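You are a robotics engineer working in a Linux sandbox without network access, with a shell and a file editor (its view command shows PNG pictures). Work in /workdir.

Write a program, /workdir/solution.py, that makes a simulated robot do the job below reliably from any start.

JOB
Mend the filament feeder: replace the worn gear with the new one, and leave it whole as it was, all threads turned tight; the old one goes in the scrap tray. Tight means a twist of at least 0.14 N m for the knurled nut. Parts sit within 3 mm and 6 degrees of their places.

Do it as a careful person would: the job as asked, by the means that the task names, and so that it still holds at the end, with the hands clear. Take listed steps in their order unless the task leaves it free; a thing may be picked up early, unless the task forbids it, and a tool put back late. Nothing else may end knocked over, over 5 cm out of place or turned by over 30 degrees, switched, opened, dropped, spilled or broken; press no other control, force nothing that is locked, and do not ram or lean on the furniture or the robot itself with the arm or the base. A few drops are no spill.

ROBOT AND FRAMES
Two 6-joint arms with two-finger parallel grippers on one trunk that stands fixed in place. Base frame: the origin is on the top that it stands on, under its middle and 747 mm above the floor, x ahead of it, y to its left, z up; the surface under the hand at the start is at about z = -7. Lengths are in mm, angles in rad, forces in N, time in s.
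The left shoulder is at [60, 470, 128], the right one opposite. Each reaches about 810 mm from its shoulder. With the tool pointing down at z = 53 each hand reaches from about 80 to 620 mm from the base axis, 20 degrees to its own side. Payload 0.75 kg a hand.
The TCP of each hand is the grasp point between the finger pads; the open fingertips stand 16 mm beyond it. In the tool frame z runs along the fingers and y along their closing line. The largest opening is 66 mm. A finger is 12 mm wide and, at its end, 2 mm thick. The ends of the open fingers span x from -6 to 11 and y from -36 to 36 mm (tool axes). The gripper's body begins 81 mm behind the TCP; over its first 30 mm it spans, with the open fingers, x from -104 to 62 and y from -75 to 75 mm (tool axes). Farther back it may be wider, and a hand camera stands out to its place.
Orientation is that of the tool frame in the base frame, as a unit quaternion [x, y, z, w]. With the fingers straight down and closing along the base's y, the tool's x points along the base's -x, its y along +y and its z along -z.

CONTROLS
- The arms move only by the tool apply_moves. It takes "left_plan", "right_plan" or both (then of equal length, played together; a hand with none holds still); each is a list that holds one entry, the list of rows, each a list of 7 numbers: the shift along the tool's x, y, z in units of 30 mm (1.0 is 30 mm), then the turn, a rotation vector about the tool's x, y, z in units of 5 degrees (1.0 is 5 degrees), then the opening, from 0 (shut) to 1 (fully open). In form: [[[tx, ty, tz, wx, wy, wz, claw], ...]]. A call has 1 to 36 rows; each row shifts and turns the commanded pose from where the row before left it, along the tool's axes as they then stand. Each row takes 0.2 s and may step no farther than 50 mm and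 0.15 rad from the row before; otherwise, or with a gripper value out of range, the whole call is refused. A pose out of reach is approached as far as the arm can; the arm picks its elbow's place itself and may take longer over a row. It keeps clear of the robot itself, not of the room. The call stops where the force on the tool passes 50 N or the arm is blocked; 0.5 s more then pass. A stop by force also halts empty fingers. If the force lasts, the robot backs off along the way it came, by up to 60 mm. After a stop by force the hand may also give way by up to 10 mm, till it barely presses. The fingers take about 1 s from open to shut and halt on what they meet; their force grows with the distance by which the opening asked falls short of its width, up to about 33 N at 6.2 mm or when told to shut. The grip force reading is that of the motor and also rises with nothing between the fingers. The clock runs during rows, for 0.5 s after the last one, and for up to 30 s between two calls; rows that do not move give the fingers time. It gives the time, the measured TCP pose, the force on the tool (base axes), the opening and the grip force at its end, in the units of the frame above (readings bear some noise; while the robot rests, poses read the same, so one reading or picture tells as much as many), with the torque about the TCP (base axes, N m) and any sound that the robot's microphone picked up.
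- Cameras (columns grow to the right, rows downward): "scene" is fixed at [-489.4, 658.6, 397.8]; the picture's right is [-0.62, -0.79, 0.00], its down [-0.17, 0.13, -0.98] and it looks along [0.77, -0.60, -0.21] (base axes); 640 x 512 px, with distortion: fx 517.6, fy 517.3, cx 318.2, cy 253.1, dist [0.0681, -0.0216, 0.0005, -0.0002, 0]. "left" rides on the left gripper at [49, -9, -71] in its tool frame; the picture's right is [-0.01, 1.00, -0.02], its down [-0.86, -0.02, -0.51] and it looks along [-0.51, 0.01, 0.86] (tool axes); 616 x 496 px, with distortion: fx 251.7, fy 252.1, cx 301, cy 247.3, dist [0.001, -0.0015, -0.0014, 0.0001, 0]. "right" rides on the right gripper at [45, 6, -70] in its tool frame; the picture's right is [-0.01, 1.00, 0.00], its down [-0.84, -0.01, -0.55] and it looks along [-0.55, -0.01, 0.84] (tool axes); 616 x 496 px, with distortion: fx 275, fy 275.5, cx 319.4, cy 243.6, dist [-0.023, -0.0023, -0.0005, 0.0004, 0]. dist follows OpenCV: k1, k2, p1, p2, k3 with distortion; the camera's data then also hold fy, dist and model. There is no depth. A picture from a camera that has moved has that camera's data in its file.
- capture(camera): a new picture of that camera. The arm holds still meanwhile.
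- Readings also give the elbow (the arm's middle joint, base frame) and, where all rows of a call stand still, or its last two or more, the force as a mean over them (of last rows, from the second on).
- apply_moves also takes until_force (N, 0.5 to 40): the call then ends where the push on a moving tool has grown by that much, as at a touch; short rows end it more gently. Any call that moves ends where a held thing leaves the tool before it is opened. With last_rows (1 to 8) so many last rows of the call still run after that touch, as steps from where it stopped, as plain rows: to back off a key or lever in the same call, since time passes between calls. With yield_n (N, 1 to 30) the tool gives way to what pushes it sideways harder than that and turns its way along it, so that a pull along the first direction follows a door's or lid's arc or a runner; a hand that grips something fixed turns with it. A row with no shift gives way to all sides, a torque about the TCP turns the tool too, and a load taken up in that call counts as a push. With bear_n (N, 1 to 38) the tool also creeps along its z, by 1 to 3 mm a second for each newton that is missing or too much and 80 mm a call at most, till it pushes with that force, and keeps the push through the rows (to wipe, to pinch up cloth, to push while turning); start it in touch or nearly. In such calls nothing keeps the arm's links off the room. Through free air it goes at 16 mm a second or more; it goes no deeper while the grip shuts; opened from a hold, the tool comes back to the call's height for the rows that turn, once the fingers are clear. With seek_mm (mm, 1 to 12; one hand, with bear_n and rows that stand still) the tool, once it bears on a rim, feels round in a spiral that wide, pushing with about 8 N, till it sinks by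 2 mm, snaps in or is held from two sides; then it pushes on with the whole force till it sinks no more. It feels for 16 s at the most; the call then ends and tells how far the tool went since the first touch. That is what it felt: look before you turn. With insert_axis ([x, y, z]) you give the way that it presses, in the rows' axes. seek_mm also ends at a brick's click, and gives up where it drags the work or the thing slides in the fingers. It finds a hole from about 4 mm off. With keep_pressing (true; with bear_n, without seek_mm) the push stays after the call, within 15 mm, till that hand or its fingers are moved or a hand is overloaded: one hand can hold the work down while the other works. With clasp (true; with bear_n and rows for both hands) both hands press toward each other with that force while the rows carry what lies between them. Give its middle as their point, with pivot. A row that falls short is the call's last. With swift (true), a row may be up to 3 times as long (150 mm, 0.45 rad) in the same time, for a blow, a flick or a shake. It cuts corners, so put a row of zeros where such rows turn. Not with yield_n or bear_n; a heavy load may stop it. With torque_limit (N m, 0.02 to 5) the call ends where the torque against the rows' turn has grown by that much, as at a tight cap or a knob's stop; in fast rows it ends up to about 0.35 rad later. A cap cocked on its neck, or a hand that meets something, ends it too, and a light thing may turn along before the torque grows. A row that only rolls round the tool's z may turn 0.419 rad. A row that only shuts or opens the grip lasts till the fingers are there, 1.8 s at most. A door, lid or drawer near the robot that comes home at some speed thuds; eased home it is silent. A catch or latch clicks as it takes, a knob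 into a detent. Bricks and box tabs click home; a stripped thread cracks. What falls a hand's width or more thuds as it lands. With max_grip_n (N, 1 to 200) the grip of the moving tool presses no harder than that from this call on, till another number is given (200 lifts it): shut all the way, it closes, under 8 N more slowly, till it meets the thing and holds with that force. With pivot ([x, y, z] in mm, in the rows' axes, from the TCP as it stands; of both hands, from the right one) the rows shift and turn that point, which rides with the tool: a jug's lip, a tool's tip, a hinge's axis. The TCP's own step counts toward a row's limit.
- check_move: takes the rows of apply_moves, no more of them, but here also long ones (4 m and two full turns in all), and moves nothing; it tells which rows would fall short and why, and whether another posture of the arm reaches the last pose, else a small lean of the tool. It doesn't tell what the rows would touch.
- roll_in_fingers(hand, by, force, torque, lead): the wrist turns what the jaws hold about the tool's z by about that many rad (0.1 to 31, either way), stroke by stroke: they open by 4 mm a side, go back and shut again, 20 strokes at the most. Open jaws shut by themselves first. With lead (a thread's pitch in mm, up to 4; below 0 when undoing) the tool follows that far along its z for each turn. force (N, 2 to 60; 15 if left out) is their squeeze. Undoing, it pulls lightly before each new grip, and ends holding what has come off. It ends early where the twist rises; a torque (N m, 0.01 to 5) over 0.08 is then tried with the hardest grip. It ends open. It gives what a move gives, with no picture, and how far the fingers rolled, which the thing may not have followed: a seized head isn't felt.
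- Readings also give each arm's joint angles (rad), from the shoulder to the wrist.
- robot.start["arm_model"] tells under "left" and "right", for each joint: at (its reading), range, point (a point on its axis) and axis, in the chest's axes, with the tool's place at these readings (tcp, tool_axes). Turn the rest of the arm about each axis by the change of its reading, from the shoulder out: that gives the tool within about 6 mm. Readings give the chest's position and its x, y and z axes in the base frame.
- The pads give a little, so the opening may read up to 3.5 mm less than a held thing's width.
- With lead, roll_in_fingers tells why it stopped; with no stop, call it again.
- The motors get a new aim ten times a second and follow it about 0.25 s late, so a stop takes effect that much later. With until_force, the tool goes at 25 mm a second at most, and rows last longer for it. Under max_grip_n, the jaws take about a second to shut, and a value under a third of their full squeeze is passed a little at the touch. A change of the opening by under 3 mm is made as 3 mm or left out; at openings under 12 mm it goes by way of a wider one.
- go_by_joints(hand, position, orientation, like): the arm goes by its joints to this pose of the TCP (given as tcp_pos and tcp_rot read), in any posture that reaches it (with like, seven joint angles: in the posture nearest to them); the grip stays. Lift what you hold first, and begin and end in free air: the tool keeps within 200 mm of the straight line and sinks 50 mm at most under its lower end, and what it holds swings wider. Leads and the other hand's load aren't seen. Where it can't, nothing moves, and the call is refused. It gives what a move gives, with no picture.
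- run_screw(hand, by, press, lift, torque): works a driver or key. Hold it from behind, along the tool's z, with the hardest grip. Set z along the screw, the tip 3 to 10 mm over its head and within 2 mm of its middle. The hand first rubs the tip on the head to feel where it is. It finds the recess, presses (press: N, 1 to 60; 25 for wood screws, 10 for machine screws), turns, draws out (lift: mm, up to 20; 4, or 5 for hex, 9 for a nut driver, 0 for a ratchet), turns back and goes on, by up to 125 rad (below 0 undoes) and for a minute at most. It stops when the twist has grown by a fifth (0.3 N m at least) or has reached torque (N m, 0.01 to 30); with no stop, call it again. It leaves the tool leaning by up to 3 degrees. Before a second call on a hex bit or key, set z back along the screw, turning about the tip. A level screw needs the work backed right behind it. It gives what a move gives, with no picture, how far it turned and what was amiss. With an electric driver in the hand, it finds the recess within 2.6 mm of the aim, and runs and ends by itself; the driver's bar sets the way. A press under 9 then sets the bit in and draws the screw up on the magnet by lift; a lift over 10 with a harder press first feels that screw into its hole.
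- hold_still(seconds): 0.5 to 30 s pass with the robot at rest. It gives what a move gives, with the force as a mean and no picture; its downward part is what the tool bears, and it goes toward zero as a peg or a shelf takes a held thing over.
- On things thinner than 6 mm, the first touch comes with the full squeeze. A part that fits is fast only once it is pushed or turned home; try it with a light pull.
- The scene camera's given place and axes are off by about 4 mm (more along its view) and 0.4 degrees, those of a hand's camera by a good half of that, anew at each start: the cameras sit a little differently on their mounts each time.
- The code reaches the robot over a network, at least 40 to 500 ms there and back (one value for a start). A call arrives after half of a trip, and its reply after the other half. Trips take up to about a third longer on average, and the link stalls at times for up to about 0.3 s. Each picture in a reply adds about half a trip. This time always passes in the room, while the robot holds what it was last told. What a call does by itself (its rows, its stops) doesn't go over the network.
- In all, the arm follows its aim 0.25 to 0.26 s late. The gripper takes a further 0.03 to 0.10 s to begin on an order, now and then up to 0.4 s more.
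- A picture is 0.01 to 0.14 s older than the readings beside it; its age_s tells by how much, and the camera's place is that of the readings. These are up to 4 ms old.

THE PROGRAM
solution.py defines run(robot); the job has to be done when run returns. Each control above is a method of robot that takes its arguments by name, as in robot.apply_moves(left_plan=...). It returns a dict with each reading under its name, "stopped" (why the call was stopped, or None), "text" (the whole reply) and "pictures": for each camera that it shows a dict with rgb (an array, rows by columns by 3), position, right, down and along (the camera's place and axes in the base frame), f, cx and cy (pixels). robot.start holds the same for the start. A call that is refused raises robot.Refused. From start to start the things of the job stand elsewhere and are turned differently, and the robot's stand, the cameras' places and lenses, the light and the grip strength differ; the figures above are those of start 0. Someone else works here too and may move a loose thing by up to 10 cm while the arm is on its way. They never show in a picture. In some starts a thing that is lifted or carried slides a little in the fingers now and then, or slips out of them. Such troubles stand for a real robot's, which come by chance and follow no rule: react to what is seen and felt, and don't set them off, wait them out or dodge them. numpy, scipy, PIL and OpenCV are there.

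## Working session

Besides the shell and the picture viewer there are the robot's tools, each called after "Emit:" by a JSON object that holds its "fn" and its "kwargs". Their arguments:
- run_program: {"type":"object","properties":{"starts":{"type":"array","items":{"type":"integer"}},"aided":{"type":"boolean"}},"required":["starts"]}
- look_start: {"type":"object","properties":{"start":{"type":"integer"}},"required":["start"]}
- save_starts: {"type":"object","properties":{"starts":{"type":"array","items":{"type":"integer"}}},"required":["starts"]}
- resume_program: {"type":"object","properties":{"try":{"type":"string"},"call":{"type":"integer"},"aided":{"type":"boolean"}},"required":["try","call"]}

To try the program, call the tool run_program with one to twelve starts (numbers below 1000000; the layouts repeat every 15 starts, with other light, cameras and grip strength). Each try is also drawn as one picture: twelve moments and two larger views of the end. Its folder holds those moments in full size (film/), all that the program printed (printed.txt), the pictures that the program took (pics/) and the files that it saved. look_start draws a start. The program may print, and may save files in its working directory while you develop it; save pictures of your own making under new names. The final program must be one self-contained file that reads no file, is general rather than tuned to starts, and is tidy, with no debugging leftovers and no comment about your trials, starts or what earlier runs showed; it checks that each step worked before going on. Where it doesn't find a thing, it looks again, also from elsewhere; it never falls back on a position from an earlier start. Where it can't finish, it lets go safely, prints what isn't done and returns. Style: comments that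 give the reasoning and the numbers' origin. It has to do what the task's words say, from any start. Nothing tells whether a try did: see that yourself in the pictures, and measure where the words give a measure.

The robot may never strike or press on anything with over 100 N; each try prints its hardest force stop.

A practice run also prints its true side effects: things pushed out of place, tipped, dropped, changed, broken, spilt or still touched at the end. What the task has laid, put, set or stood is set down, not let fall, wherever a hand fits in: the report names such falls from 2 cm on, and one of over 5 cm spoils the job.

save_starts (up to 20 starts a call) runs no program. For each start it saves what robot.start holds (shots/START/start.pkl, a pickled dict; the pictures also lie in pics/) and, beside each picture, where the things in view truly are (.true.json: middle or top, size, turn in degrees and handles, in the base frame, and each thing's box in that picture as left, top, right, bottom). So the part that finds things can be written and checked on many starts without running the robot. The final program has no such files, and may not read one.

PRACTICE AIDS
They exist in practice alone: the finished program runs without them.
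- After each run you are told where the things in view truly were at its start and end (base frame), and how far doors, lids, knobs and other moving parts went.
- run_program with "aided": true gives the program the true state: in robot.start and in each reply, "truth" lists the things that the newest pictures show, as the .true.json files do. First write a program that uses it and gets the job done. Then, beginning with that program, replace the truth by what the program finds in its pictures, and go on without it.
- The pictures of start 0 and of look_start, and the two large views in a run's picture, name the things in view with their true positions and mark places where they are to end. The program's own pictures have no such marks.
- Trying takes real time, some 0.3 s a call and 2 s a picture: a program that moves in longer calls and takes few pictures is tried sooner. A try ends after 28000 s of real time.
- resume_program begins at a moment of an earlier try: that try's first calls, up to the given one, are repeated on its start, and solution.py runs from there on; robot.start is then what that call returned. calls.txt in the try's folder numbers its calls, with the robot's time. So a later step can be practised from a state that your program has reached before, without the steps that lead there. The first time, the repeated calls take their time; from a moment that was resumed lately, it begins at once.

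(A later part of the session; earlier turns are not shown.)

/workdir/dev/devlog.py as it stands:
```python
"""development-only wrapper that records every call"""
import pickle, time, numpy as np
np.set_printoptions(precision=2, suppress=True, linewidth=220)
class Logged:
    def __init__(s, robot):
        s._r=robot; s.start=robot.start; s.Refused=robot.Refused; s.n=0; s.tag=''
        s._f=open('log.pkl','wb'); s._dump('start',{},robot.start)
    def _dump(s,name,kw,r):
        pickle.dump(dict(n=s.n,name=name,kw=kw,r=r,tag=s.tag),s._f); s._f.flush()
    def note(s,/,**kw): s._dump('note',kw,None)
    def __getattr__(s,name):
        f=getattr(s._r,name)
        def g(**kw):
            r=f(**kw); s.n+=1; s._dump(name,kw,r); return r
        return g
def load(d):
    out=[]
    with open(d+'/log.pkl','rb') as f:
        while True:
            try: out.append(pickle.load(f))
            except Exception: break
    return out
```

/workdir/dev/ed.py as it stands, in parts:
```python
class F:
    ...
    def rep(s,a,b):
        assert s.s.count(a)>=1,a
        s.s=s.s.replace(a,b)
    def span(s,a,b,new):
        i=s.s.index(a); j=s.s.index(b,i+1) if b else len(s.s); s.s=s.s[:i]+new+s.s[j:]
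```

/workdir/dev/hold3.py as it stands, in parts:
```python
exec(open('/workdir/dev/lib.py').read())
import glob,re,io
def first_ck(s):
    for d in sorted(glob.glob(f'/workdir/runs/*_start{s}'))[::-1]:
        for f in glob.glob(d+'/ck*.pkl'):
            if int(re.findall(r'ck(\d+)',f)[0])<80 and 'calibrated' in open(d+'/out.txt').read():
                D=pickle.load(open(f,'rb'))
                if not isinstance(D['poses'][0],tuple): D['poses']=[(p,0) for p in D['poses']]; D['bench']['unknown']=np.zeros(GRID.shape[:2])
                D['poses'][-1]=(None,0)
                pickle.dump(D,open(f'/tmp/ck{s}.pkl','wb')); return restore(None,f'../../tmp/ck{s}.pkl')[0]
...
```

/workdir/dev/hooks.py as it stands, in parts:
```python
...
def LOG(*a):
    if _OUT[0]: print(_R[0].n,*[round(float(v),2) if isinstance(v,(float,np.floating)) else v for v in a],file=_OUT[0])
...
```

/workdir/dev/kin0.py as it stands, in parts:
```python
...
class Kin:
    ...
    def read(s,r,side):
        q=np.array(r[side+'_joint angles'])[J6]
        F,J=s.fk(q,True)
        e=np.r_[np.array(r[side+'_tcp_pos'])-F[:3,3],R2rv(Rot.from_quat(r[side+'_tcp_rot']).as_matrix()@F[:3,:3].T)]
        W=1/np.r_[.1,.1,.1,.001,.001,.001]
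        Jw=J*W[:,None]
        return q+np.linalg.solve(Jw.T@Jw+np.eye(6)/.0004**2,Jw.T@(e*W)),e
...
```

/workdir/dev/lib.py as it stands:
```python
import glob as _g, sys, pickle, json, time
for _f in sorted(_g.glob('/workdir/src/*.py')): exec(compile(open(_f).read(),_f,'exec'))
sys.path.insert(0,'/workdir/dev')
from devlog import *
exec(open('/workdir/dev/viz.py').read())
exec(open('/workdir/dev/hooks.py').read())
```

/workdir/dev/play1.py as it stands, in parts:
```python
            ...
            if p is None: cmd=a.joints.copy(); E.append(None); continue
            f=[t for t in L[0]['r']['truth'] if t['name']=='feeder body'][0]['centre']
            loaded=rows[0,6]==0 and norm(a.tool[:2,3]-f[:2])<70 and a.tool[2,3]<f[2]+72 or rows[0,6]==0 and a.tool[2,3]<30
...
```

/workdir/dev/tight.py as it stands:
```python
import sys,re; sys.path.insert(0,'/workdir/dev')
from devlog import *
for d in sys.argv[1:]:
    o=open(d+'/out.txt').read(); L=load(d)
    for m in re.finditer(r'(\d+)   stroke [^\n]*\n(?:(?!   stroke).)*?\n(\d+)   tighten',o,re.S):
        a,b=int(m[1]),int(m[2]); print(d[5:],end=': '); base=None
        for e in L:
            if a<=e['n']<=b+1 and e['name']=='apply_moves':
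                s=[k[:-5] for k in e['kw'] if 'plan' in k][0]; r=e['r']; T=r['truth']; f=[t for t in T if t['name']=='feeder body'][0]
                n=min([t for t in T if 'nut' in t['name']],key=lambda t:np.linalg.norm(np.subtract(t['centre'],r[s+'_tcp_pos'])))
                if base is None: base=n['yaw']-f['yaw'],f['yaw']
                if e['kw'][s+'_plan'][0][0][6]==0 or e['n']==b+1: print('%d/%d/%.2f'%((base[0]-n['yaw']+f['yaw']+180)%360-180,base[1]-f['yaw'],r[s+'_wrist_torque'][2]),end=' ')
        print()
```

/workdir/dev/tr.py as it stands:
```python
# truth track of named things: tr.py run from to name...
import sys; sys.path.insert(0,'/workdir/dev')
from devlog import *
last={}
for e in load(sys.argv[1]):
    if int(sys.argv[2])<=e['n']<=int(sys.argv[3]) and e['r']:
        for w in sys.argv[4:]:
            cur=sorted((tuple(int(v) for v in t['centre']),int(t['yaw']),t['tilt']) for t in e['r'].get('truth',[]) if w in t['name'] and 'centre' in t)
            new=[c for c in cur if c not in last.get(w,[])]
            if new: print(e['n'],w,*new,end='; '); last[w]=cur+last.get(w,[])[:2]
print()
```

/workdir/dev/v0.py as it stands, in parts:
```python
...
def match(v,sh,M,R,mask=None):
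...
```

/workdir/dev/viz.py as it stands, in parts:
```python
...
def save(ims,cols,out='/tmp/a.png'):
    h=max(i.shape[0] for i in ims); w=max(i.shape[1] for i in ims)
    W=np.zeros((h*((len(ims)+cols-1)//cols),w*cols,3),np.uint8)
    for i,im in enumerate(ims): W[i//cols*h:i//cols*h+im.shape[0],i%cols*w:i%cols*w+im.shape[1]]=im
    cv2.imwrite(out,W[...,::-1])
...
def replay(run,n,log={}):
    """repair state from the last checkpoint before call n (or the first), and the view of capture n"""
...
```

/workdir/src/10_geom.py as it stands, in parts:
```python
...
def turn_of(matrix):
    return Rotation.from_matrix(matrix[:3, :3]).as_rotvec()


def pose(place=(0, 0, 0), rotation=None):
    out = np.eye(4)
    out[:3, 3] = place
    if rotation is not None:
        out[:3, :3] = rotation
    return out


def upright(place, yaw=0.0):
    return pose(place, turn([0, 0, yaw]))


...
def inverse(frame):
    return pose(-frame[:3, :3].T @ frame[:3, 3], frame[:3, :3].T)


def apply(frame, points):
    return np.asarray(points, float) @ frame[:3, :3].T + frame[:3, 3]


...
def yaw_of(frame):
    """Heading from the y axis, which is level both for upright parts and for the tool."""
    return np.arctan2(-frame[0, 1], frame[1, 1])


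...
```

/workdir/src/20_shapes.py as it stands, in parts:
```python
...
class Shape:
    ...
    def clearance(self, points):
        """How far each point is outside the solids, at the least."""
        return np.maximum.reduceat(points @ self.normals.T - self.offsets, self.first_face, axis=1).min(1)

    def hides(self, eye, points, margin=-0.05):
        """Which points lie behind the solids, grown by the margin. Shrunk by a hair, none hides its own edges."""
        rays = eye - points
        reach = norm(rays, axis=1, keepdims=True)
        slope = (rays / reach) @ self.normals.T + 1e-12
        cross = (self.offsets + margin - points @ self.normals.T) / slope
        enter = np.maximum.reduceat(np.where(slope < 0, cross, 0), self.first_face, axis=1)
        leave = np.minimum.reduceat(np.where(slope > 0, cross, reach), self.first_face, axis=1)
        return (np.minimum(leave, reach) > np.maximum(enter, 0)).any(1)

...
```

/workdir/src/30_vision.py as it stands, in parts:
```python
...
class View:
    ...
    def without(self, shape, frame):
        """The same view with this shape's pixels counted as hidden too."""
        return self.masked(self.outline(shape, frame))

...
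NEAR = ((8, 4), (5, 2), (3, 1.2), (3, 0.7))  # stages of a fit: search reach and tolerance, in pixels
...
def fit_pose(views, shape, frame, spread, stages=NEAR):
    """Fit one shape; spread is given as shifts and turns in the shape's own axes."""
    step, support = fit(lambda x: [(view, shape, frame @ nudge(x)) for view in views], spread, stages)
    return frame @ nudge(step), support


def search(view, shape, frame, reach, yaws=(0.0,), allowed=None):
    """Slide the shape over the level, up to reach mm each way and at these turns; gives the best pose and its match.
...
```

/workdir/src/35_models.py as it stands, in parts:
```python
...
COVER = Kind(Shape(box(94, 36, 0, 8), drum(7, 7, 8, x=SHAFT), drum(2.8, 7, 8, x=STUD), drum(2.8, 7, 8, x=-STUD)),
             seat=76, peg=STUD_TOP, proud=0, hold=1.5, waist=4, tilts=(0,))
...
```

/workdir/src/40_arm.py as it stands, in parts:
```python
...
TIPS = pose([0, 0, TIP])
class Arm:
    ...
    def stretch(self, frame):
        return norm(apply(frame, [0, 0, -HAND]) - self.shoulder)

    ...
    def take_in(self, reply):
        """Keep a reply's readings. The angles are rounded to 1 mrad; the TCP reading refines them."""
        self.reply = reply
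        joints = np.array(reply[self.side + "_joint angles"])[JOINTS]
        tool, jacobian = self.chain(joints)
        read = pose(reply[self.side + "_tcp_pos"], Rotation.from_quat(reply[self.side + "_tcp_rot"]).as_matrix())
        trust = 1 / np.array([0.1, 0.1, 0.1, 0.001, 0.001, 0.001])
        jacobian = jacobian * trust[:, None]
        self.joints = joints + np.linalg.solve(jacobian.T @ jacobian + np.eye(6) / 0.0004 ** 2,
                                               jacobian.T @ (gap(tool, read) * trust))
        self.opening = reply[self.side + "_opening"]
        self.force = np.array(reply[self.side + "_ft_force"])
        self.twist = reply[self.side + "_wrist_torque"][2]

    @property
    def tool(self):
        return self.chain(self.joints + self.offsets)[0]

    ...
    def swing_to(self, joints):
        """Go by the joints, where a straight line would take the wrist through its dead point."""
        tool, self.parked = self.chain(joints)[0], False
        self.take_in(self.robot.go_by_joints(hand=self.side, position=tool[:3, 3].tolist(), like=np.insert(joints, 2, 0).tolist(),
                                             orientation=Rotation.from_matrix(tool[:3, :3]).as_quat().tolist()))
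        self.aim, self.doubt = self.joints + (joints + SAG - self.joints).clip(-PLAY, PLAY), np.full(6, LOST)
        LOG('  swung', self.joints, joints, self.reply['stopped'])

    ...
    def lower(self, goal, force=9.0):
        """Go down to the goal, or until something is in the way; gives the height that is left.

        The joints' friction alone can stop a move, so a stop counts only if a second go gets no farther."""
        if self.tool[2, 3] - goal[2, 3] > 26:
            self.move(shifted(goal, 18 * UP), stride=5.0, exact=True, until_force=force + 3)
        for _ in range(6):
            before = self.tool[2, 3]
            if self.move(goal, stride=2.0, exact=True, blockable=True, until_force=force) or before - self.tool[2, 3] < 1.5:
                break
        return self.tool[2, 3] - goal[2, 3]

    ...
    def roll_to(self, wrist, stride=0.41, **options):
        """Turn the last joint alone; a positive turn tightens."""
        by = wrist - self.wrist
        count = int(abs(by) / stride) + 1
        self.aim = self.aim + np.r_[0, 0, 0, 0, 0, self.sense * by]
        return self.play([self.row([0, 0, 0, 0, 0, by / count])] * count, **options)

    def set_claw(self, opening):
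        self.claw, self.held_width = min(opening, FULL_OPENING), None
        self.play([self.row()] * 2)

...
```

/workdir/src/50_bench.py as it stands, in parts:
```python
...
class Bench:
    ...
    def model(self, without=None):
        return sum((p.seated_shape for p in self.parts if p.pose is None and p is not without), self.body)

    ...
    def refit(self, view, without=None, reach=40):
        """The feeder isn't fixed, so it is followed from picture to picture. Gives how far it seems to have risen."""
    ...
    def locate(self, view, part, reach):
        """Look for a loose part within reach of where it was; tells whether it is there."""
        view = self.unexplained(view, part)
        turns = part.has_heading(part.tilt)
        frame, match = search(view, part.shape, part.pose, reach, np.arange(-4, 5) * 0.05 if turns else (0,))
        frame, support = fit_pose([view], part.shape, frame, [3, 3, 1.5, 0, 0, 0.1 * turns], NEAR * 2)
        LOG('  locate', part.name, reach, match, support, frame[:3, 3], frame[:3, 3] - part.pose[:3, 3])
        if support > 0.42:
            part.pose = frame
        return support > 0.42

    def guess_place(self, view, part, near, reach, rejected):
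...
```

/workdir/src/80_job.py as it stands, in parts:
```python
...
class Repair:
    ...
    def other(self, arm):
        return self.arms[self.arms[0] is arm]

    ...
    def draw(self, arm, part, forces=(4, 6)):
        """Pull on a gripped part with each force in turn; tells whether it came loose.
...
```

```bash
cd /workdir && cat > dev/cov1.py <<'E'
exec(open('/workdir/dev/lib.py').read())
run='028_start4'
L={e['n']:e for e in load('/workdir/runs/'+run) if e['name']!='note'}
def tr(n,name):
    return [t for t in L[n]['r'].get('truth',[]) if name in t['name']][0]
print(tr(555,'cover'))
ims=[]
for n,F,g in((555,(139.53,99.82,-12.9,82.19),(3.88,-.04,18.48)),(566,(140.07,104.57,-13.72,81.85),(3.86,-.05,18.22)),(575,(139.51,106.77,-13.22,81.56),(3.92,-.05,17.82)),(590,(139.65,106.27,-11.73,81.48),(4.97,0,21))):
    rp,a,v=replay(run,n); b=rp.bench; b.feeder=upright(F[:3],np.radians(F[3]))
    held=upright(apply(a.tool,g),yaw_of(a.tool))
    H,s=fit_pose([v],b.cover.shape,held,[3,3,3,.1,.1,.05],NEAR*2)
    v2=v.without(b.cover.shape,H)
    G,s2=fit_pose([v2],b.model(),b.feeder,[3,3,3,.1,.1,.05],NEAR*2)
    print(n,'stretch',round(a.stretch(a.tool)),'joints',a.joints,'cover tilt',np.degrees(turn_of(inverse(held)@H)),s,'feeder tilt',np.degrees(turn_of(inverse(b.feeder)@G)),s2)
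    t=np.array(tr(n,'cover')['centre'])-tr(n,'feeder body')['centre']
    print('   rel free',(inverse(G)@H@pose([0,0,4]))[:3,3],'rel prog',(inverse(b.feeder)@held@pose([0,0,4]))[:3,3],'true',t@b.feeder[:3,:3]+[0,0,80*b.size-31])
    ims.append(draw(v,[(b.cover.shape,H),(b.model(),b.feeder)],crop=(100,120,520,480),sc=1.5))
save(ims,2)
E
python dev/cov1.py
```

```text
{'name': 'feeder cover', 'centre': [141.0, 102.0, 100.0], 'size': [90.0, 35.0, 8.0], 'yaw': -98.0, 'tilt': 1, 'foot_top_z': [96.0, 104.0]}
555 stretch 551 joints [ 1.42  0.62  1.04  0.06  1.2  -0.04] cover tilt [0.09 0.62 0.09] 0.6868217808135157 feeder tilt [-0.23 -0.3   0.12] 0.7453171794318951
   rel free [  0.17   1.29 109.88] rel prog [  0.07   1.59 109.57] true [  0.72   2.12 107.89]
566 stretch 556 joints [ 1.42  0.62  1.    0.07  1.25 -0.04] cover tilt [0.62 1.7  0.07] 0.6762851121148417 feeder tilt [-0.26 -0.12  0.04] 0.7162451782716155
   rel free [ -5.05   2.18 121.78] rel prog [ -5.22   2.63 121.74] true [ -3.39   2.54 119.89]
575 stretch 547 joints [ 1.42  0.6   1.07  0.06  1.13 -0.04] cover tilt [ 0.15  0.01 -0.02] 0.6707855066418911 feeder tilt [-0.79 -0.2   0.28] 0.6825628676621702
   rel free [  1.6    0.88 115.39] rel prog [  1.4    1.83 115.64] true [  2.67   2.42 113.89]
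590 stretch 557 joints [ 1.42  0.65  0.99  0.06  1.22 -0.03] cover tilt [-0.18  4.05 -0.04] 0.6590250424182057 feeder tilt [-0.4   0.51 -0.84] 0.742195589170249
   rel free [  0.48   1.11 101.14] rel prog [ -0.34   1.25 102.8 ] true [ -0.15   0.99 101.89]
```

View /tmp/a.png

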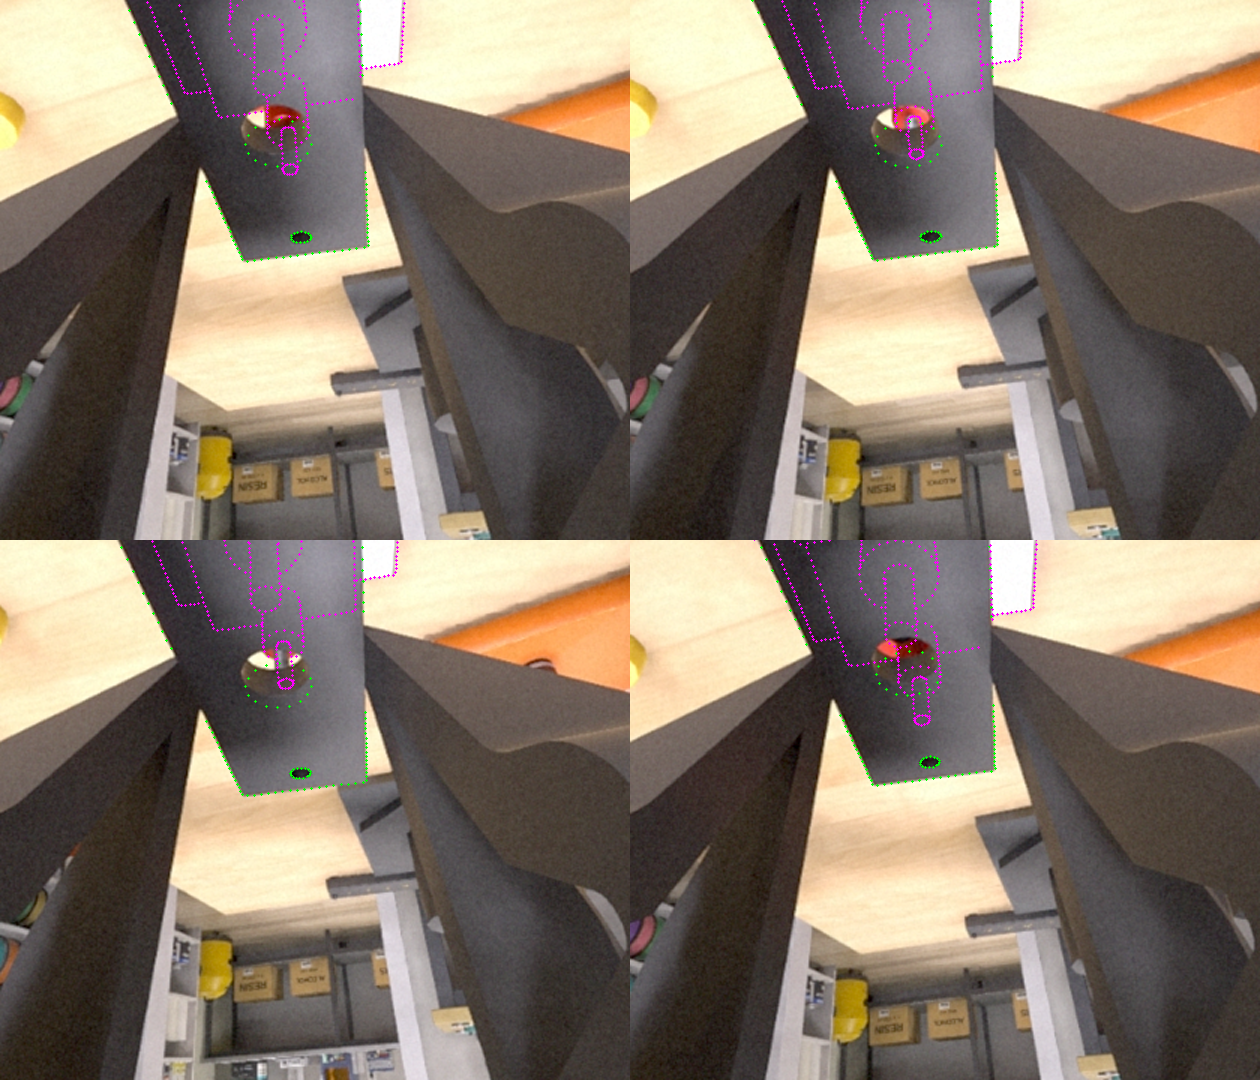

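```bash
cd /workdir && cat > dev/cov2.py <<'E'
exec(open('/workdir/dev/lib.py').read())
import re
for run in sys.argv[1:]:
    out=[]
    for l in open(f'runs/{run}/out.txt'):
        m=re.match(r'(\d+)\s+locate cover \d+ \S+ \S+ \[(.*?)\]',l)
        if not m: continue
        n=int(m[1]); p=np.array(m[2].split(),float)
        rp,a,v=replay(run,n); b=rp.bench
        t=[t for t in v.truth if 'cover' in t['name']]
        if not t: continue
        P=upright(p,np.radians(t[0]['yaw']))
        F,_=search(v,b.cover.shape,P,8,np.arange(-4,5)*.05)
        F,s=fit_pose([v],b.cover.shape,F,[3,3,1.5,0,0,.1],NEAR*2)
        G,s2=fit_pose([v],b.cover.shape,F@upright([0,0,0],np.pi),[3,3,1.5,0,0,.1],NEAR[2:])
        out.append(f'{n}:{s:.2f}/{s-s2:+.3f}')
    print(run,*out)
E
python dev/cov2.py 028_start4 028_start0 028_start2 028_start6 028_start10 028_start11 028_start13 028_start14
```

```text
028_start4 343:0.71/+0.054 486:0.72/+0.051 488:0.73/+0.055 525:0.46/-0.017 527:0.42/-0.005 541:0.73/+0.060 546:0.73/+0.058 549:0.71/+0.050 635:0.68/+0.046 639:0.66/+0.039
028_start0 286:0.55/+0.024 356:0.57/+0.031 358:0.50/+0.025
028_start2 348:0.65/+0.021 426:0.62/+0.024 428:0.63/+0.025
028_start6 334:0.55/+0.030 405:0.56/+0.030 407:0.54/+0.037
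028_start10 276:0.59/+0.040 343:0.61/+0.047 345:0.57/+0.038
028_start11 299:0.64/+0.034 377:0.61/+0.030 379:0.67/+0.055
028_start13 348:0.59/+0.029 460:0.58/+0.030 462:0.59/+0.035
028_start14 282:0.56/+0.045 351:0.55/+0.031 353:0.59/+0.035
```

```bash
cd /workdir && grep -v "settle\|refit 0\.\|on peg\|grip True\|locate\|in hand\|pull [0-9]" runs/028_start2/out.txt | awk '$1>=400' | cut -c1-330 | head -90
```

```text
414   touch -5.03 [ -0.04   0.08 -37.67] [-1.2  0.   3. ]
417   down -0.32 [-2.9  4.3 -0.9]
421 CHECKPOINT 5
421 === carry cover on the feeder 0
421   plan 0.28 right 0.0 180 180 [308.55 -19.69  63.7 ] t 834.4
445   touch -3.95 [  0.26   0.28 -12.22] [1.9 4.2 2.1]
447   down 0.63 [2.1 2.9 4.2]
451 CHECKPOINT 4
451 === carry first nut on the feeder 0
451   plan 0.0 right 0 315 120 [327.66 -51.71  71.13] t 984.9
469   touch 0.55 [ 0.67 -0.96 -8.83] [1.1 1.1 1.9]
470   sought -4.19 [-1.15  1.18 -4.09] [2.4 2.6 2.2]
488   stroke 4.12 2.7 0.01
497   stroke 3.64 2.7 0.02
506   stroke 2.8 2.69 0.05
515   stroke 2.33 2.69 0.01
529   stroke 1.72 2.69 -0.04
539   stroke 0.91 2.69 0.06
549     ! right stopped in row 3 (right hand): the torque grew by the amount asked; the commanded pose is now the measured one {}
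549   stroke 0.4 -2.57 -0.06
610 === carry first nut on the feeder 0
610   plan 0.0 right 0 120 120 [325.29 -56.85  71.34] t 1288.8
675   draw first nut 0.16 [ 1.6  0.  -8.4] 
689   draw first nut 0.09 [ -0.4  -2.2 -10.8] 
701   draw first nut 7.46 [ 0.5  2.3 -3.2] 
702   along -0.34
715   touch 0.92 [-0.57  0.44 -9.2 ] [-4.  -6.2 -1.8]
716   sought -3.78 [-0.8   1.82 -4.52] [-0.7 -0.2 -1. ]
733   stroke 4.36 2.7 0.03
743   stroke 3.7 2.69 -0.04
751   stroke 2.99 2.69 0.03
761   stroke 2.3 2.69 0.01
771   stroke 1.74 2.7 -0.01
782   stroke 0.98 2.68 0.04
791     ! right stopped in row 7 (right hand): the torque grew by the amount asked; the commanded pose is now the measured one {}
791   stroke 0.38 -2.04 -0.15
872   tighten -0.82 [0.   0.   0.11 0.22 0.2  0.28 0.23 0.24 0.28 0.19 0.32 0.21 0.31 0.21 0.36 0.22 0.4  0.25 0.37 0.24 0.41 0.26 0.36 0.21 0.38 0.25 0.4  0.26 0.39 0.29 0.2  0.33 0.27 0.38 0.29 0.24 0.34 0.28 0.21 0.26 0.35 0.25 0.31
875 CHECKPOINT 3
875 === carry second nut on the feeder 0
875   plan 0.21 left 0 210 0 [292.85   6.09  71.19] t 920.5
898   touch -3.41 [-0.06  0.37 -4.87] [ 0.6 -1.1  0.9]
917   stroke 5.05 2.69 0.01
924   stroke 3.21 2.7 0.02
932   stroke 2.51 2.69 0.01
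943   stroke 1.54 2.69 0.01
954   stroke 1.16 2.69 0.04
962   stroke 0.54 2.69 -0.02
969     ! left stopped in row 3 (left hand): the torque grew by the amount asked; the commanded pose is now the measured one {}
969   stroke -0.01 -2.52 -0.07
1056   tighten -1.16 [ 0.    0.    0.08  0.1   0.14  0.12  0.11  0.13  0.05 -0.01  0.07  0.13  0.16  0.17  0.2   0.24  0.28  0.12  0.22  0.22  0.29  0.2   0.33  0.17  0.33  0.22  0.35  0.24  0.38  0.23  0.38  0.26  0.4   0.26  0.42  0.25
1068     ! left stopped in row 2 (left hand): the torque grew by the amount asked; the commanded pose is now the measured one {}
1068   stroke 0.0 -2.61 -0.3
1109   tighten -2.04 [ 0.    0.    0.09  0.17  0.14  0.1   0.05  0.   -0.01  0.04  0.14  0.23  0.35  0.24  0.44  0.31  0.23  0.42  0.4   0.26  0.49  0.32  0.26  0.4   0.32  0.25  0.42  0.34  0.28]
1112 CHECKPOINT 2
1112 === carry knob on the feeder 0
1112   plan 0.15 right 0.0 135 135 [307.75 -19.98  74.59] t 1776.3
1137   touch -1.01 [ 0.25 -2.03 -9.17] [0.9 0.9 4.6]
1138   sought -9.91 [ 0.63  0.11 -0.29] [-0.5 -0.2  4.9]
1139   down 0.69 [-3.9 -4.8 -4.1]
1148   press 8 [ 1.1   0.23 -0.74] [ 3.3  5.2 14.3] 
1149   press 12 [1.45 0.88 0.  ] [ 4.2  7.1 17.6] 
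1150   press 16 [1.42 0.87 0.09] [ 3.5  4.7 20.2] 
1151     ! right  {'heard': 'snap'}
1151   press 20 [1.51 0.79 0.56] [ 3.2  6.6 25.5] snap
1153 CHECKPOINT 1
1159   tray 0.84 [0. 0.] [ 0.15  0.22  0.   -0.   -0.  ]
1159 CHECKPOINT 0
```

```bash
cd /workdir && awk '$1>=549 && $1<=680' runs/028_start2/out.txt | cut -c1-150 | head -70; python dev/tight.py runs/028_start2 | fold -w 240; python dev/tr.py runs/028_start2 545 680 nut | fold -w 240
```

```text
549     ! right stopped in row 3 (right hand): the torque grew by the amount asked; the commanded pose is now the measured one {}
549   stroke 0.4 -2.57 -0.06
551   refit 0.62 [307.27 -23.96 -11.85] -62.38
554   refit 0.62 [307.31 -24.01 -11.87] -62.35
557   refit 0.65 [307.89 -24.46 -10.85] -62.5
560   refit 0.64 [307.6  -24.36 -11.49] -62.4
563   refit 0.66 [307.35 -23.93 -11.68] -62.31
566   refit 0.67 [307.28 -23.89 -11.85] -62.34
569   refit 0.67 [307.24 -23.87 -11.87] -62.29
572   refit 0.67 [307.14 -23.8  -11.84] -62.22
575   refit 0.67 [307.22 -23.73 -11.77] -62.43
578   refit 0.67 [307.17 -23.86 -11.62] -62.34
581   refit 0.66 [307.25 -23.82 -11.67] -62.42
584   refit 0.67 [307.35 -23.75 -11.47] -62.44
587   refit 0.68 [307.24 -23.76 -11.64] -62.39
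590   refit 0.68 [307.08 -23.95 -11.69] -62.24
593   refit 0.7 [307.25 -23.97 -11.84] -62.34
596   refit 0.7 [307.33 -23.97 -11.81] -62.33
599   refit 0.69 [307.34 -23.92 -11.78] -62.3
602   refit 0.69 [307.82 -23.99 -11.71] -62.41
605   refit 0.67 [307.58 -23.99 -11.68] -62.03
610   refit 0.67 [307.99 -23.61 -11.49] -62.5
610   on peg first nut 0.74 [-0.13 -0.14  0.12]
610 === carry first nut on the feeder 0
610   plan 0.0 right 0 120 120 [325.29 -56.85  71.34] t 1288.8
614   refit 0.67 [308.3  -23.86 -12.04] -62.44
614   on peg first nut 0.72 [-0.16 -0.17  0.48]
616   refit 0.65 [307.95 -23.67 -11.48] -62.5
616   on peg first nut 0.73 [-0.1  -0.16  0.27]
619     settle 3 [-0.01 -0.51  0.51]
623   refit 0.67 [307.95 -24.07 -11.57] -62.52
623   on peg first nut 0.65 [-0.16 -0.11  0.39]
627     settle 4 [ 0.12  0.49 -0.37]
628   grip True 20.1 [-0.19  0.   20.26]
630   refit 0.65 [307.73 -23.73 -11.51] -62.65
635   refit 0.67 [307.84 -23.84 -11.46] -62.51
635   on peg first nut 0.67 [-0.14 -0.12  1.02]
637     settle 2 [0.24 0.17 0.78]
638   grip True 19.4 [-0.66  0.   19.17]
643   refit 0.68 [307.99 -23.81 -11.26] -62.42
643   on peg first nut 0.69 [-0.14 -0.15  1.7 ]
647     settle 4 [0.08 0.17 0.98]
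648   grip True 19.4 [-0.63  0.   18.94]
653   refit 0.69 [308.14 -24.16 -11.31] -62.54
653   on peg first nut 0.68 [-0.16 -0.2   2.15]
661     settle 8 [-0.36 -0.23 -1.42]
662   grip True 19.8 [-0.59  0.   21.37]
667   refit 0.68 [307.83 -24.18 -11.43] -62.55
667   on peg first nut 0.68 [-0.17 -0.2   2.86]
671     settle 4 [0.03 0.25 0.54]
672   grip True 20.1 [ 0.61  0.   19.46]
674     pull 4 [-0.06  0.03  0.06] [ 1.8  2.1 -8.4]
675     pull 6 [-0.04  0.12  0.16] [ 1.6  0.  -8.4]
675   draw first nut 0.16 [ 1.6  0.  -8.4] 
680   refit 0.66 [307.84 -24.   -11.41] -62.49
680   on peg first nut 0.67 [-0.14 -0.23  3.54]
028_start2: 0/0/-0.15 -1/0/0.11 2/0/0.22 4/0/0.20 5/0/0.28 6/0/0.23 8/0/0.24 9/0/0.28 10/0/0.19 11/0/0.32 12/0/0.21 13/0/0.31 14/0/0.21 15/0/0.36 16/0/0.22 17/0/0.40 17/0/0.25 18/0/0.37 19/0/0.24 20/0/0.41 21/0/0.26 21/0/0.36 22/0/0.21 22/0
/0.38 23/0/0.25 24/0/0.40 24/0/0.26 25/0/0.39 26/0/0.29 26/0/0.20 26/0/0.33 27/0/0.27 27/0/0.38 28/0/0.29 28/0/0.24 28/0/0.34 29/0/0.28 29/0/0.21 30/0/0.26 30/0/0.35 30/0/0.25 31/0/0.31 31/0/0.25 31/0/0.07 31/0/0.17 31/0/0.09 31/0/0.09 31/0
/0.15 31/0/0.18 31/0/0.21 31/0/0.26 32/-1/0.20 32/-1/0.38 33/-1/0.32 33/-1/0.29 33/-1/-0.02 
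028_start2: 0/0/-0.07 1/0/0.08 2/0/0.10 5/0/0.14 6/0/0.12 6/0/0.11 6/0/0.13 6/0/0.05 6/0/-0.01 6/0/0.07 6/0/0.13 7/0/0.16 9/0/0.17 10/0/0.20 12/0/0.24 14/0/0.28 14/0/0.12 16/0/0.22 18/0/0.22 19/0/0.29 20/0/0.20 21/0/0.33 22/0/0.17 22/0/0.33
 23/0/0.22 24/0/0.35 25/0/0.24 26/0/0.38 26/0/0.23 27/0/0.38 28/0/0.26 29/0/0.40 30/0/0.26 30/0/0.42 31/0/0.25 31/0/0.38 32/0/0.29 32/0/0.24 33/0/0.39 33/0/0.33 34/0/0.23 34/0/0.38 35/0/0.27 35/0/0.32 36/0/0.33 36/0/0.24 36/0/0.38 37/0/0.28
 37/0/0.23 37/0/0.36 38/0/0.29 38/0/0.25 39/0/0.34 39/0/0.29 39/0/0.24 40/0/0.32 40/0/0.22 40/0/0.22 40/0/0.19 40/0/-0.02 
028_start2: 0/0/-0.30 0/0/0.09 0/0/0.17 0/0/0.14 0/0/0.10 0/0/0.05 0/0/0.00 0/0/-0.01 0/0/0.04 0/0/0.14 0/0/0.23 0/0/0.35 1/0/0.24 1/0/0.44 2/0/0.31 2/0/0.23 3/0/0.42 3/0/0.40 4/0/0.26 3/1/0.49 4/1/0.32 4/1/0.26 5/1/0.40 5/1/0.32 6/1/0.25 6
/1/0.42 7/1/0.34 7/1/0.28 8/1/-0.02 
545 nut ((165, 17, -3), -23, 0) ((324, -55, 80), -100, 0); 549 nut ((324, -55, 80), -107, 0); 550 nut ((324, -55, 80), -108, 0); 552 nut ((324, -55, 80), -109, 0); 553 nut ((324, -55, 80), -111, 0); 555 nut ((324, -55, 80), -112, 0); 564 nu
t ((324, -55, 80), -114, 0); 565 nut ((324, -55, 80), -115, 0); 567 nut ((324, -55, 80), -117, 0); 568 nut ((324, -55, 80), -118, 0); 569 nut ((324, -55, 80), -119, 0); 570 nut ((324, -55, 80), -120, 0); 571 nut ((324, -55, 80), -121, 0); 5
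72 nut ((324, -55, 80), -122, 0); 573 nut ((324, -55, 80), -123, 0); 576 nut ((324, -55, 80), -125, 0); 579 nut ((324, -55, 80), -126, 0); 580 nut ((324, -55, 80), -127, 0); 582 nut ((324, -55, 80), -128, 0); 585 nut ((324, -55, 80), -129, 
0); 586 nut ((324, -55, 80), -130, 0); 591 nut ((324, -55, 80), -131, 0); 593 nut ((324, -55, 80), -132, 0); 597 nut ((324, -55, 80), -133, 0); 600 nut ((324, -55, 80), -134, 0); 604 nut ((324, -55, 80), -135, 0); 629 nut ((325, -55, 80), -
126, 0); 631 nut ((325, -55, 81), -177, 0); 632 nut ((324, -55, 81), -177, 0); 638 nut ((325, -55, 81), -174, 0); 639 nut ((324, -55, 82), 138, 0); 640 nut ((324, -55, 82), 139, 0); 648 nut ((324, -55, 82), 141, 0); 649 nut ((324, -55, 82),
 92, 0); 650 nut ((324, -55, 82), 93, 0); 662 nut ((324, -55, 82), 95, 0); 663 nut ((324, -55, 83), 47, 0); 664 nut ((324, -55, 83), 48, 0); 673 nut ((324, -55, 84), 2, 0); 674 nut ((324, -55, 84), 3, 0); 
```

```bash
cd /workdir && python - <<'E'
import sys; sys.path.insert(0,'dev')
from devlog import *
for e in load('runs/028_start2'):
    if e['name']=='apply_moves' and (546<=e['n']<=553 or 590<=e['n']<=609):
        r=e['r']; print(e['n'],r['time'],r['right_tcp_pos'],r['right_opening'],r['right_ft_force'],r['right_wrist_torque'][2],(r['stopped'] or '')[:60])
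E
awk '$1>=580 && $1<=612' runs/028_start10/out.txt | cut -c1-200; python dev/tr.py runs/028_start10 575 612 "feeder body"
```

```text
546 1218.7 [322.4, -56.7, 97.3] 32.7 [-1.0, -1.8, -1.9] -0.01 
547 1220.8 [323.0, -56.3, 97.3] 32.7 [1.2, 1.5, -0.7] -0.01 
548 1222.4 [323.4, -56.4, 97.2] 20.5 [3.3, 5.9, -0.6] 0.0 
549 1223.9 [323.4, -56.5, 97.2] 20.5 [-1.0, -0.7, 0.5] -0.06 stopped in row 3 (right hand): the torque grew by the amount
550 1225.2 [323.4, -56.5, 97.2] 20.5 [-3.4, -4.8, 0.3] 0.1 
552 1227.1 [323.4, -56.5, 97.2] 20.5 [-2.2, -4.3, -0.9] 0.11 
553 1228.3 [323.4, -56.6, 97.2] 20.5 [0.5, 1.3, 0.2] 0.13 
591 1268.2 [325.2, -57.5, 97.3] 19.4 [-0.7, -0.5, 0.4] 0.24 
592 1269.5 [325.4, -57.6, 97.3] 19.4 [0.7, -1.1, -0.3] 0.33 
594 1271.4 [325.4, -57.8, 97.2] 19.4 [1.2, -0.6, 0.9] 0.23 
595 1272.6 [325.6, -57.9, 97.2] 19.4 [0.8, -1.5, -0.9] 0.31 
597 1274.6 [325.6, -58.0, 97.2] 19.4 [0.5, -0.8, 0.4] 0.19 
598 1275.8 [325.7, -58.1, 97.2] 19.4 [1.8, -0.3, 0.8] 0.28 
600 1277.7 [325.7, -58.2, 97.2] 19.4 [1.2, -1.0, -0.4] 0.22 
601 1278.9 [326.3, -58.4, 97.4] 19.4 [0.7, -2.3, 1.3] 0.29 
603 1280.9 [326.3, -58.4, 97.4] 19.4 [1.6, -1.3, 1.7] 0.19 
604 1282.1 [326.5, -58.6, 97.4] 19.4 [0.0, -1.0, 0.9] 0.27 
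606 1284.0 [326.6, -59.3, 97.2] 19.0 [0.8, -1.6, 0.4] 0.14 
607 1285.2 [330.1, -62.8, 97.2] 14.8 [4.2, -0.4, 1.9] -0.01 
608 1286.8 [322.8, -57.7, 97.1] 32.7 [-1.0, -1.2, 0.5] 0.0 
609 1288.8 [321.8, -58.6, 120.1] 32.7 [1.5, 0.9, -4.6] -0.05 
582   refit 0.63 [124.51 -49.9   -8.81] -83.02
585   refit 0.62 [124.79 -49.83  -8.82] -83.23
588   refit 0.64 [124.65 -49.76  -8.76] -83.43
591   refit 0.63 [125.24 -49.38  -8.79] -84.6
591   hold 7.2 [ 35.46 -19.7   61.19] [ 1.67  0.    2.57  0.96 -0.54 -0.59]
593   swung [ 2.   -0.87  2.73  1.71 -0.66 -1.19] [ 2.   -0.88  2.73  1.72 -0.66 -1.2 ] None
600   holding [ 79.19 -30.17   7.22] [ 4.6 11.8 16.5]
603   refit 0.62 [128.74 -43.96  -8.72] -87.25
606   refit 0.61 [129.09 -43.89  -8.86] -87.34
609   refit 0.62 [129.03 -43.91  -8.83] -87.45
612   refit 0.63 [129.14 -43.92  -8.86] -87.74
575 feeder body ((121, -50, 42), -84, 0); 586 feeder body ((121, -50, 42), -85, 0); 590 feeder body ((122, -50, 42), -86, 0); 596 feeder body ((124, -46, 42), -87, 0); 597 feeder body ((125, -44, 42), -88, 0); 605 feeder body ((125, -44, 42), -89, 0); 
```

```bash
cd /workdir && cat > dev/h4.py <<'E'
exec(open('/workdir/dev/lib.py').read())
run=sys.argv[1]; a0,a1=int(sys.argv[2]),int(sys.argv[3])
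rp,a,v=replay(run,a0); b=rp.bench; b.refit(v,b.nuts[1]); F=b.feeder
for e in load('runs/'+run):
    if e['name'] in('apply_moves','go_by_joints') and a0<=e['n']<=a1:
        r=e['r']; side=e['kw'].get('hand') or ('left' if 'left_plan' in e['kw'] else 'right'); h=[x for x in rp.arms if x.side==side][0]; h.take_in(r)
        print(e['n'],side,len(e['kw'].get(side+'_plan',[[]])[0]),e['kw'].get('until_force'),apply(inverse(F),(h.tool@TIPS)[:3,3]).round(1),(h.tool[:3,2]@F[:3,:3]),h.joints,(h.force@F[:3,:3]).round(),(r['stopped'] or '')[:60])
E
python dev/h4.py 028_start10 591 602; grep -h "holding\| hold " runs/028*/out.txt | cut -c1-120
```

```text
592 right 2 None [364.9 141.7 300. ] [-0.02 -0.01 -1.  ] [ 0.25 -0.34  1.63  0.07  1.87  0.18] [0. 1. 0.] 
593 right 0 None [128.7 -61.2 223.2] [-0.89  0.36 -0.29] [ 2.   -0.87  2.73  1.71 -0.66 -1.19] [-5.  1.  2.] 
594 right 8 None [117.3 -64.6 120.5] [-0.73  0.42 -0.54] [ 2.   -0.48  2.73  1.71 -0.66 -1.2 ] [-2.  0.  2.] 
595 right 10 None [ 55.6 -26.6  64.1] [-0.72  0.41 -0.56] [ 1.7  -0.07  2.63  1.05 -0.53 -0.66] [ 5. -2.  0.] 
596 right 8 None [ 39.7 -22.3  61.1] [-0.72  0.42 -0.54] [ 1.68 -0.01  2.58  1.   -0.55 -0.61] [28. -6. 18.] 
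597 right 8 9.0 [ 38.5 -21.3  59.7] [-0.73  0.42 -0.54] [ 1.68  0.    2.58  0.98 -0.55 -0.58] [-1. -0. -3.] stopped in row 4 (right hand): the force on the tool changed
598 right 4 None [ 49.9 -23.3  43.6] [-0.69  0.41 -0.59] [ 1.68  0.01  2.6   1.01 -0.52 -0.57] [ 0. -1.  2.] 
599 right 4 None [ 72.9 -28.4  13.9] [-0.61  0.39 -0.69] [ 1.68  0.04  2.62  1.1  -0.45 -0.57] [-1. -0.  1.] 
600 right 4 None [ 79.2 -30.2   7.2] [-0.59  0.38 -0.72] [ 1.68  0.04  2.62  1.14 -0.42 -0.55] [-11.   6.  16.] 
601 left 1 None [-42.6   4.8  86.3] [-0.02  0.   -1.  ] [1.44 0.48 1.31 0.03 1.35 1.61] [-0.  0. -0.] 
602 left 1 None [-42.6   5.1  86.3] [-0.02  0.   -1.  ] [1.44 0.48 1.31 0.03 1.35 1.61] [1. 0. 0.] 
591   hold 7.2 [ 35.46 -19.7   61.19] [ 1.67  0.    2.57  0.96 -0.54 -0.59]
600   holding [ 79.19 -30.17   7.22] [ 4.6 11.8 16.5]
73   hold 7.29 [35.22 -9.78 20.72] [ 1.31  0.41  2.16 -0.86 -0.54  2.08]
83   holding [ 41.77 -13.12  15.  ] [-0.5 10.  27.7]
70   hold 9.34 [35.   19.44 60.49] [ 1.25  0.37  2.13 -0.78 -0.6  -1.13]
80   holding [34.04 22.73 52.04] [  1.2 -17.4  26.8]
72   hold 9.9 [-35.27 -18.57  58.13] [ 1.41  0.28  2.3  -0.02 -0.57  1.57]
81   holding [-33.33 -20.2   49.4 ] [ 0.8  3.1 32. ]
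70   hold 6.5 [-37.47  19.72  61.25] [ 0.89  0.36  2.18 -0.76 -0.64  1.98]
79   holding [-36.22  18.8   55.6 ] [ 4.3 -9.3 30.3]
73   hold 5.98 [-36.52 -19.22  59.9 ] [ 1.19  0.46  2.1  -0.61 -0.77  1.89]
83   holding [-35.13 -18.29  54.53] [-0.1  6.9 32.8]
781   hold 6.15 [-36.52 -19.22  59.9 ] [ 1.23  0.44  2.02 -0.74 -0.6   2.04]
790   holding [-33.24 -19.79  53.75] [-1.1  5.3 32.1]
955   hold 9.07 [-36.52 -19.22  59.9 ] [ 1.11  0.58  1.85 -1.17 -0.89  2.22]
964   holding [-43.81 -19.02  55.62] [-0.4 12.4 36.5]
71   hold 6.06 [ 20.64 -18.76  58.65] [ 1.57  0.33  2.4   0.62 -0.89  1.29]
81   holding [ 21.98 -17.97  51.72] [ 5.9 15.8 28.8]
```

```bash
cd /workdir && cat dev/ed.py && cp -r src /tmp/src_028 && python - <<'E'
exec(open('dev/ed.py').read())
with F('20') as f:
    f.rep('''    def hides(self, eye, points''','''    def room_for(self, other, frame):
        """The gap to another shape at this pose, at the least. Either may point a corner at a face of the other."""
        return min(self.clearance(apply(frame, other.points)).min(), other.clearance(apply(inverse(frame), self.corners)).min())

    def hides(self, eye, points''')
with F('40') as f:
    f.rep('''        self.twist = reply[self.side + "_wrist_torque"][2]
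''','''        self.twist = -read[:3, 2] @ reply[self.side + "_wrist_torque"]
''')
    f.rep('''    def set_claw(self, opening):''','''    def inch_round(self):
        """Tighten by a small step; gives the twist as read, which includes the joint's own friction."""
        self.roll_to(self.wrist + 0.04)
        return self.twist

    def set_claw(self, opening):''')
with F('50') as f:
    f.span('''        frame, match = search(view, part.shape, part.pose, reach''','''        return support > 0.42
''','''        frame, _ = search(view, part.shape, part.pose, reach, np.arange(-4, 5) * 0.05 if turns else (0,))
        frame, support = fit_pose([view], part.shape, frame, spread, NEAR * 2)
        LOG('  locate', part.name, reach, support, frame[:3, 3], frame[:3, 3] - part.pose[:3, 3])
        # The cover fits only one way round, which just its off-centre hole tells.
        reversed_fits_better = part.kind is COVER and fit_pose([view], part.shape, frame @ HALF_TURN, spread, NEAR[2:])[1] > support + 0.01
        if support < 0.42 or reversed_fits_better:
            return False
        part.pose = frame
        return True
''')
E
grep -n "return support > 0.42" -B12 -A3 src/50_bench.py | head -40; grep -n "np.pi)" src/*.py
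```

```text
class F:
    def __init__(s,name):
        import glob; s.p=glob.glob(f'/workdir/src/{name}*.py')[0]; s.s=open(s.p).read()
    def __enter__(s): return s
    def __exit__(s,t,*a):
        if t is None: open(s.p,'w').write(s.s)
    def rep(s,a,b):
        assert s.s.count(a)>=1,a
        s.s=s.s.replace(a,b)
    def span(s,a,b,new):
        i=s.s.index(a); j=s.s.index(b,i+1) if b else len(s.s); s.s=s.s[:i]+new+s.s[j:]
160-        """Look for a loose part within reach of where it was; tells whether it is there."""
161-        view = self.unexplained(view, part)
162-        turns = part.has_heading(part.tilt)
163-        frame, _ = search(view, part.shape, part.pose, reach, np.arange(-4, 5) * 0.05 if turns else (0,))
164-        frame, support = fit_pose([view], part.shape, frame, spread, NEAR * 2)
165-        LOG('  locate', part.name, reach, support, frame[:3, 3], frame[:3, 3] - part.pose[:3, 3])
166-        # The cover fits only one way round, which just its off-centre hole tells.
167-        reversed_fits_better = part.kind is COVER and fit_pose([view], part.shape, frame @ HALF_TURN, spread, NEAR[2:])[1] > support + 0.01
168-        if support < 0.42 or reversed_fits_better:
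169-            return False
170-        part.pose = frame
171-        return True
172:        return support > 0.42
173-
174-    def guess_place(self, view, part, near, reach, rejected):
175-        """Where the view shows something most like the part, lying any way up, on the table or on the feeder."""
src/10_geom.py:76:def wrap(angle, period=2 * np.pi):
src/30_vision.py:166:        directions = np.round(np.arctan2(edges.normals[:, 1], edges.normals[:, 0]) * 8 / np.pi).astype(int) % 8
src/50_bench.py:199:            for way in (pose(), upright([middle, 0, 0], np.pi))[:1 + turns]:
src/60_survey.py:49:    ways, sightings, votes = [pose(), upright([0, 0, 0], np.pi)], [[], []], np.zeros(2)
```

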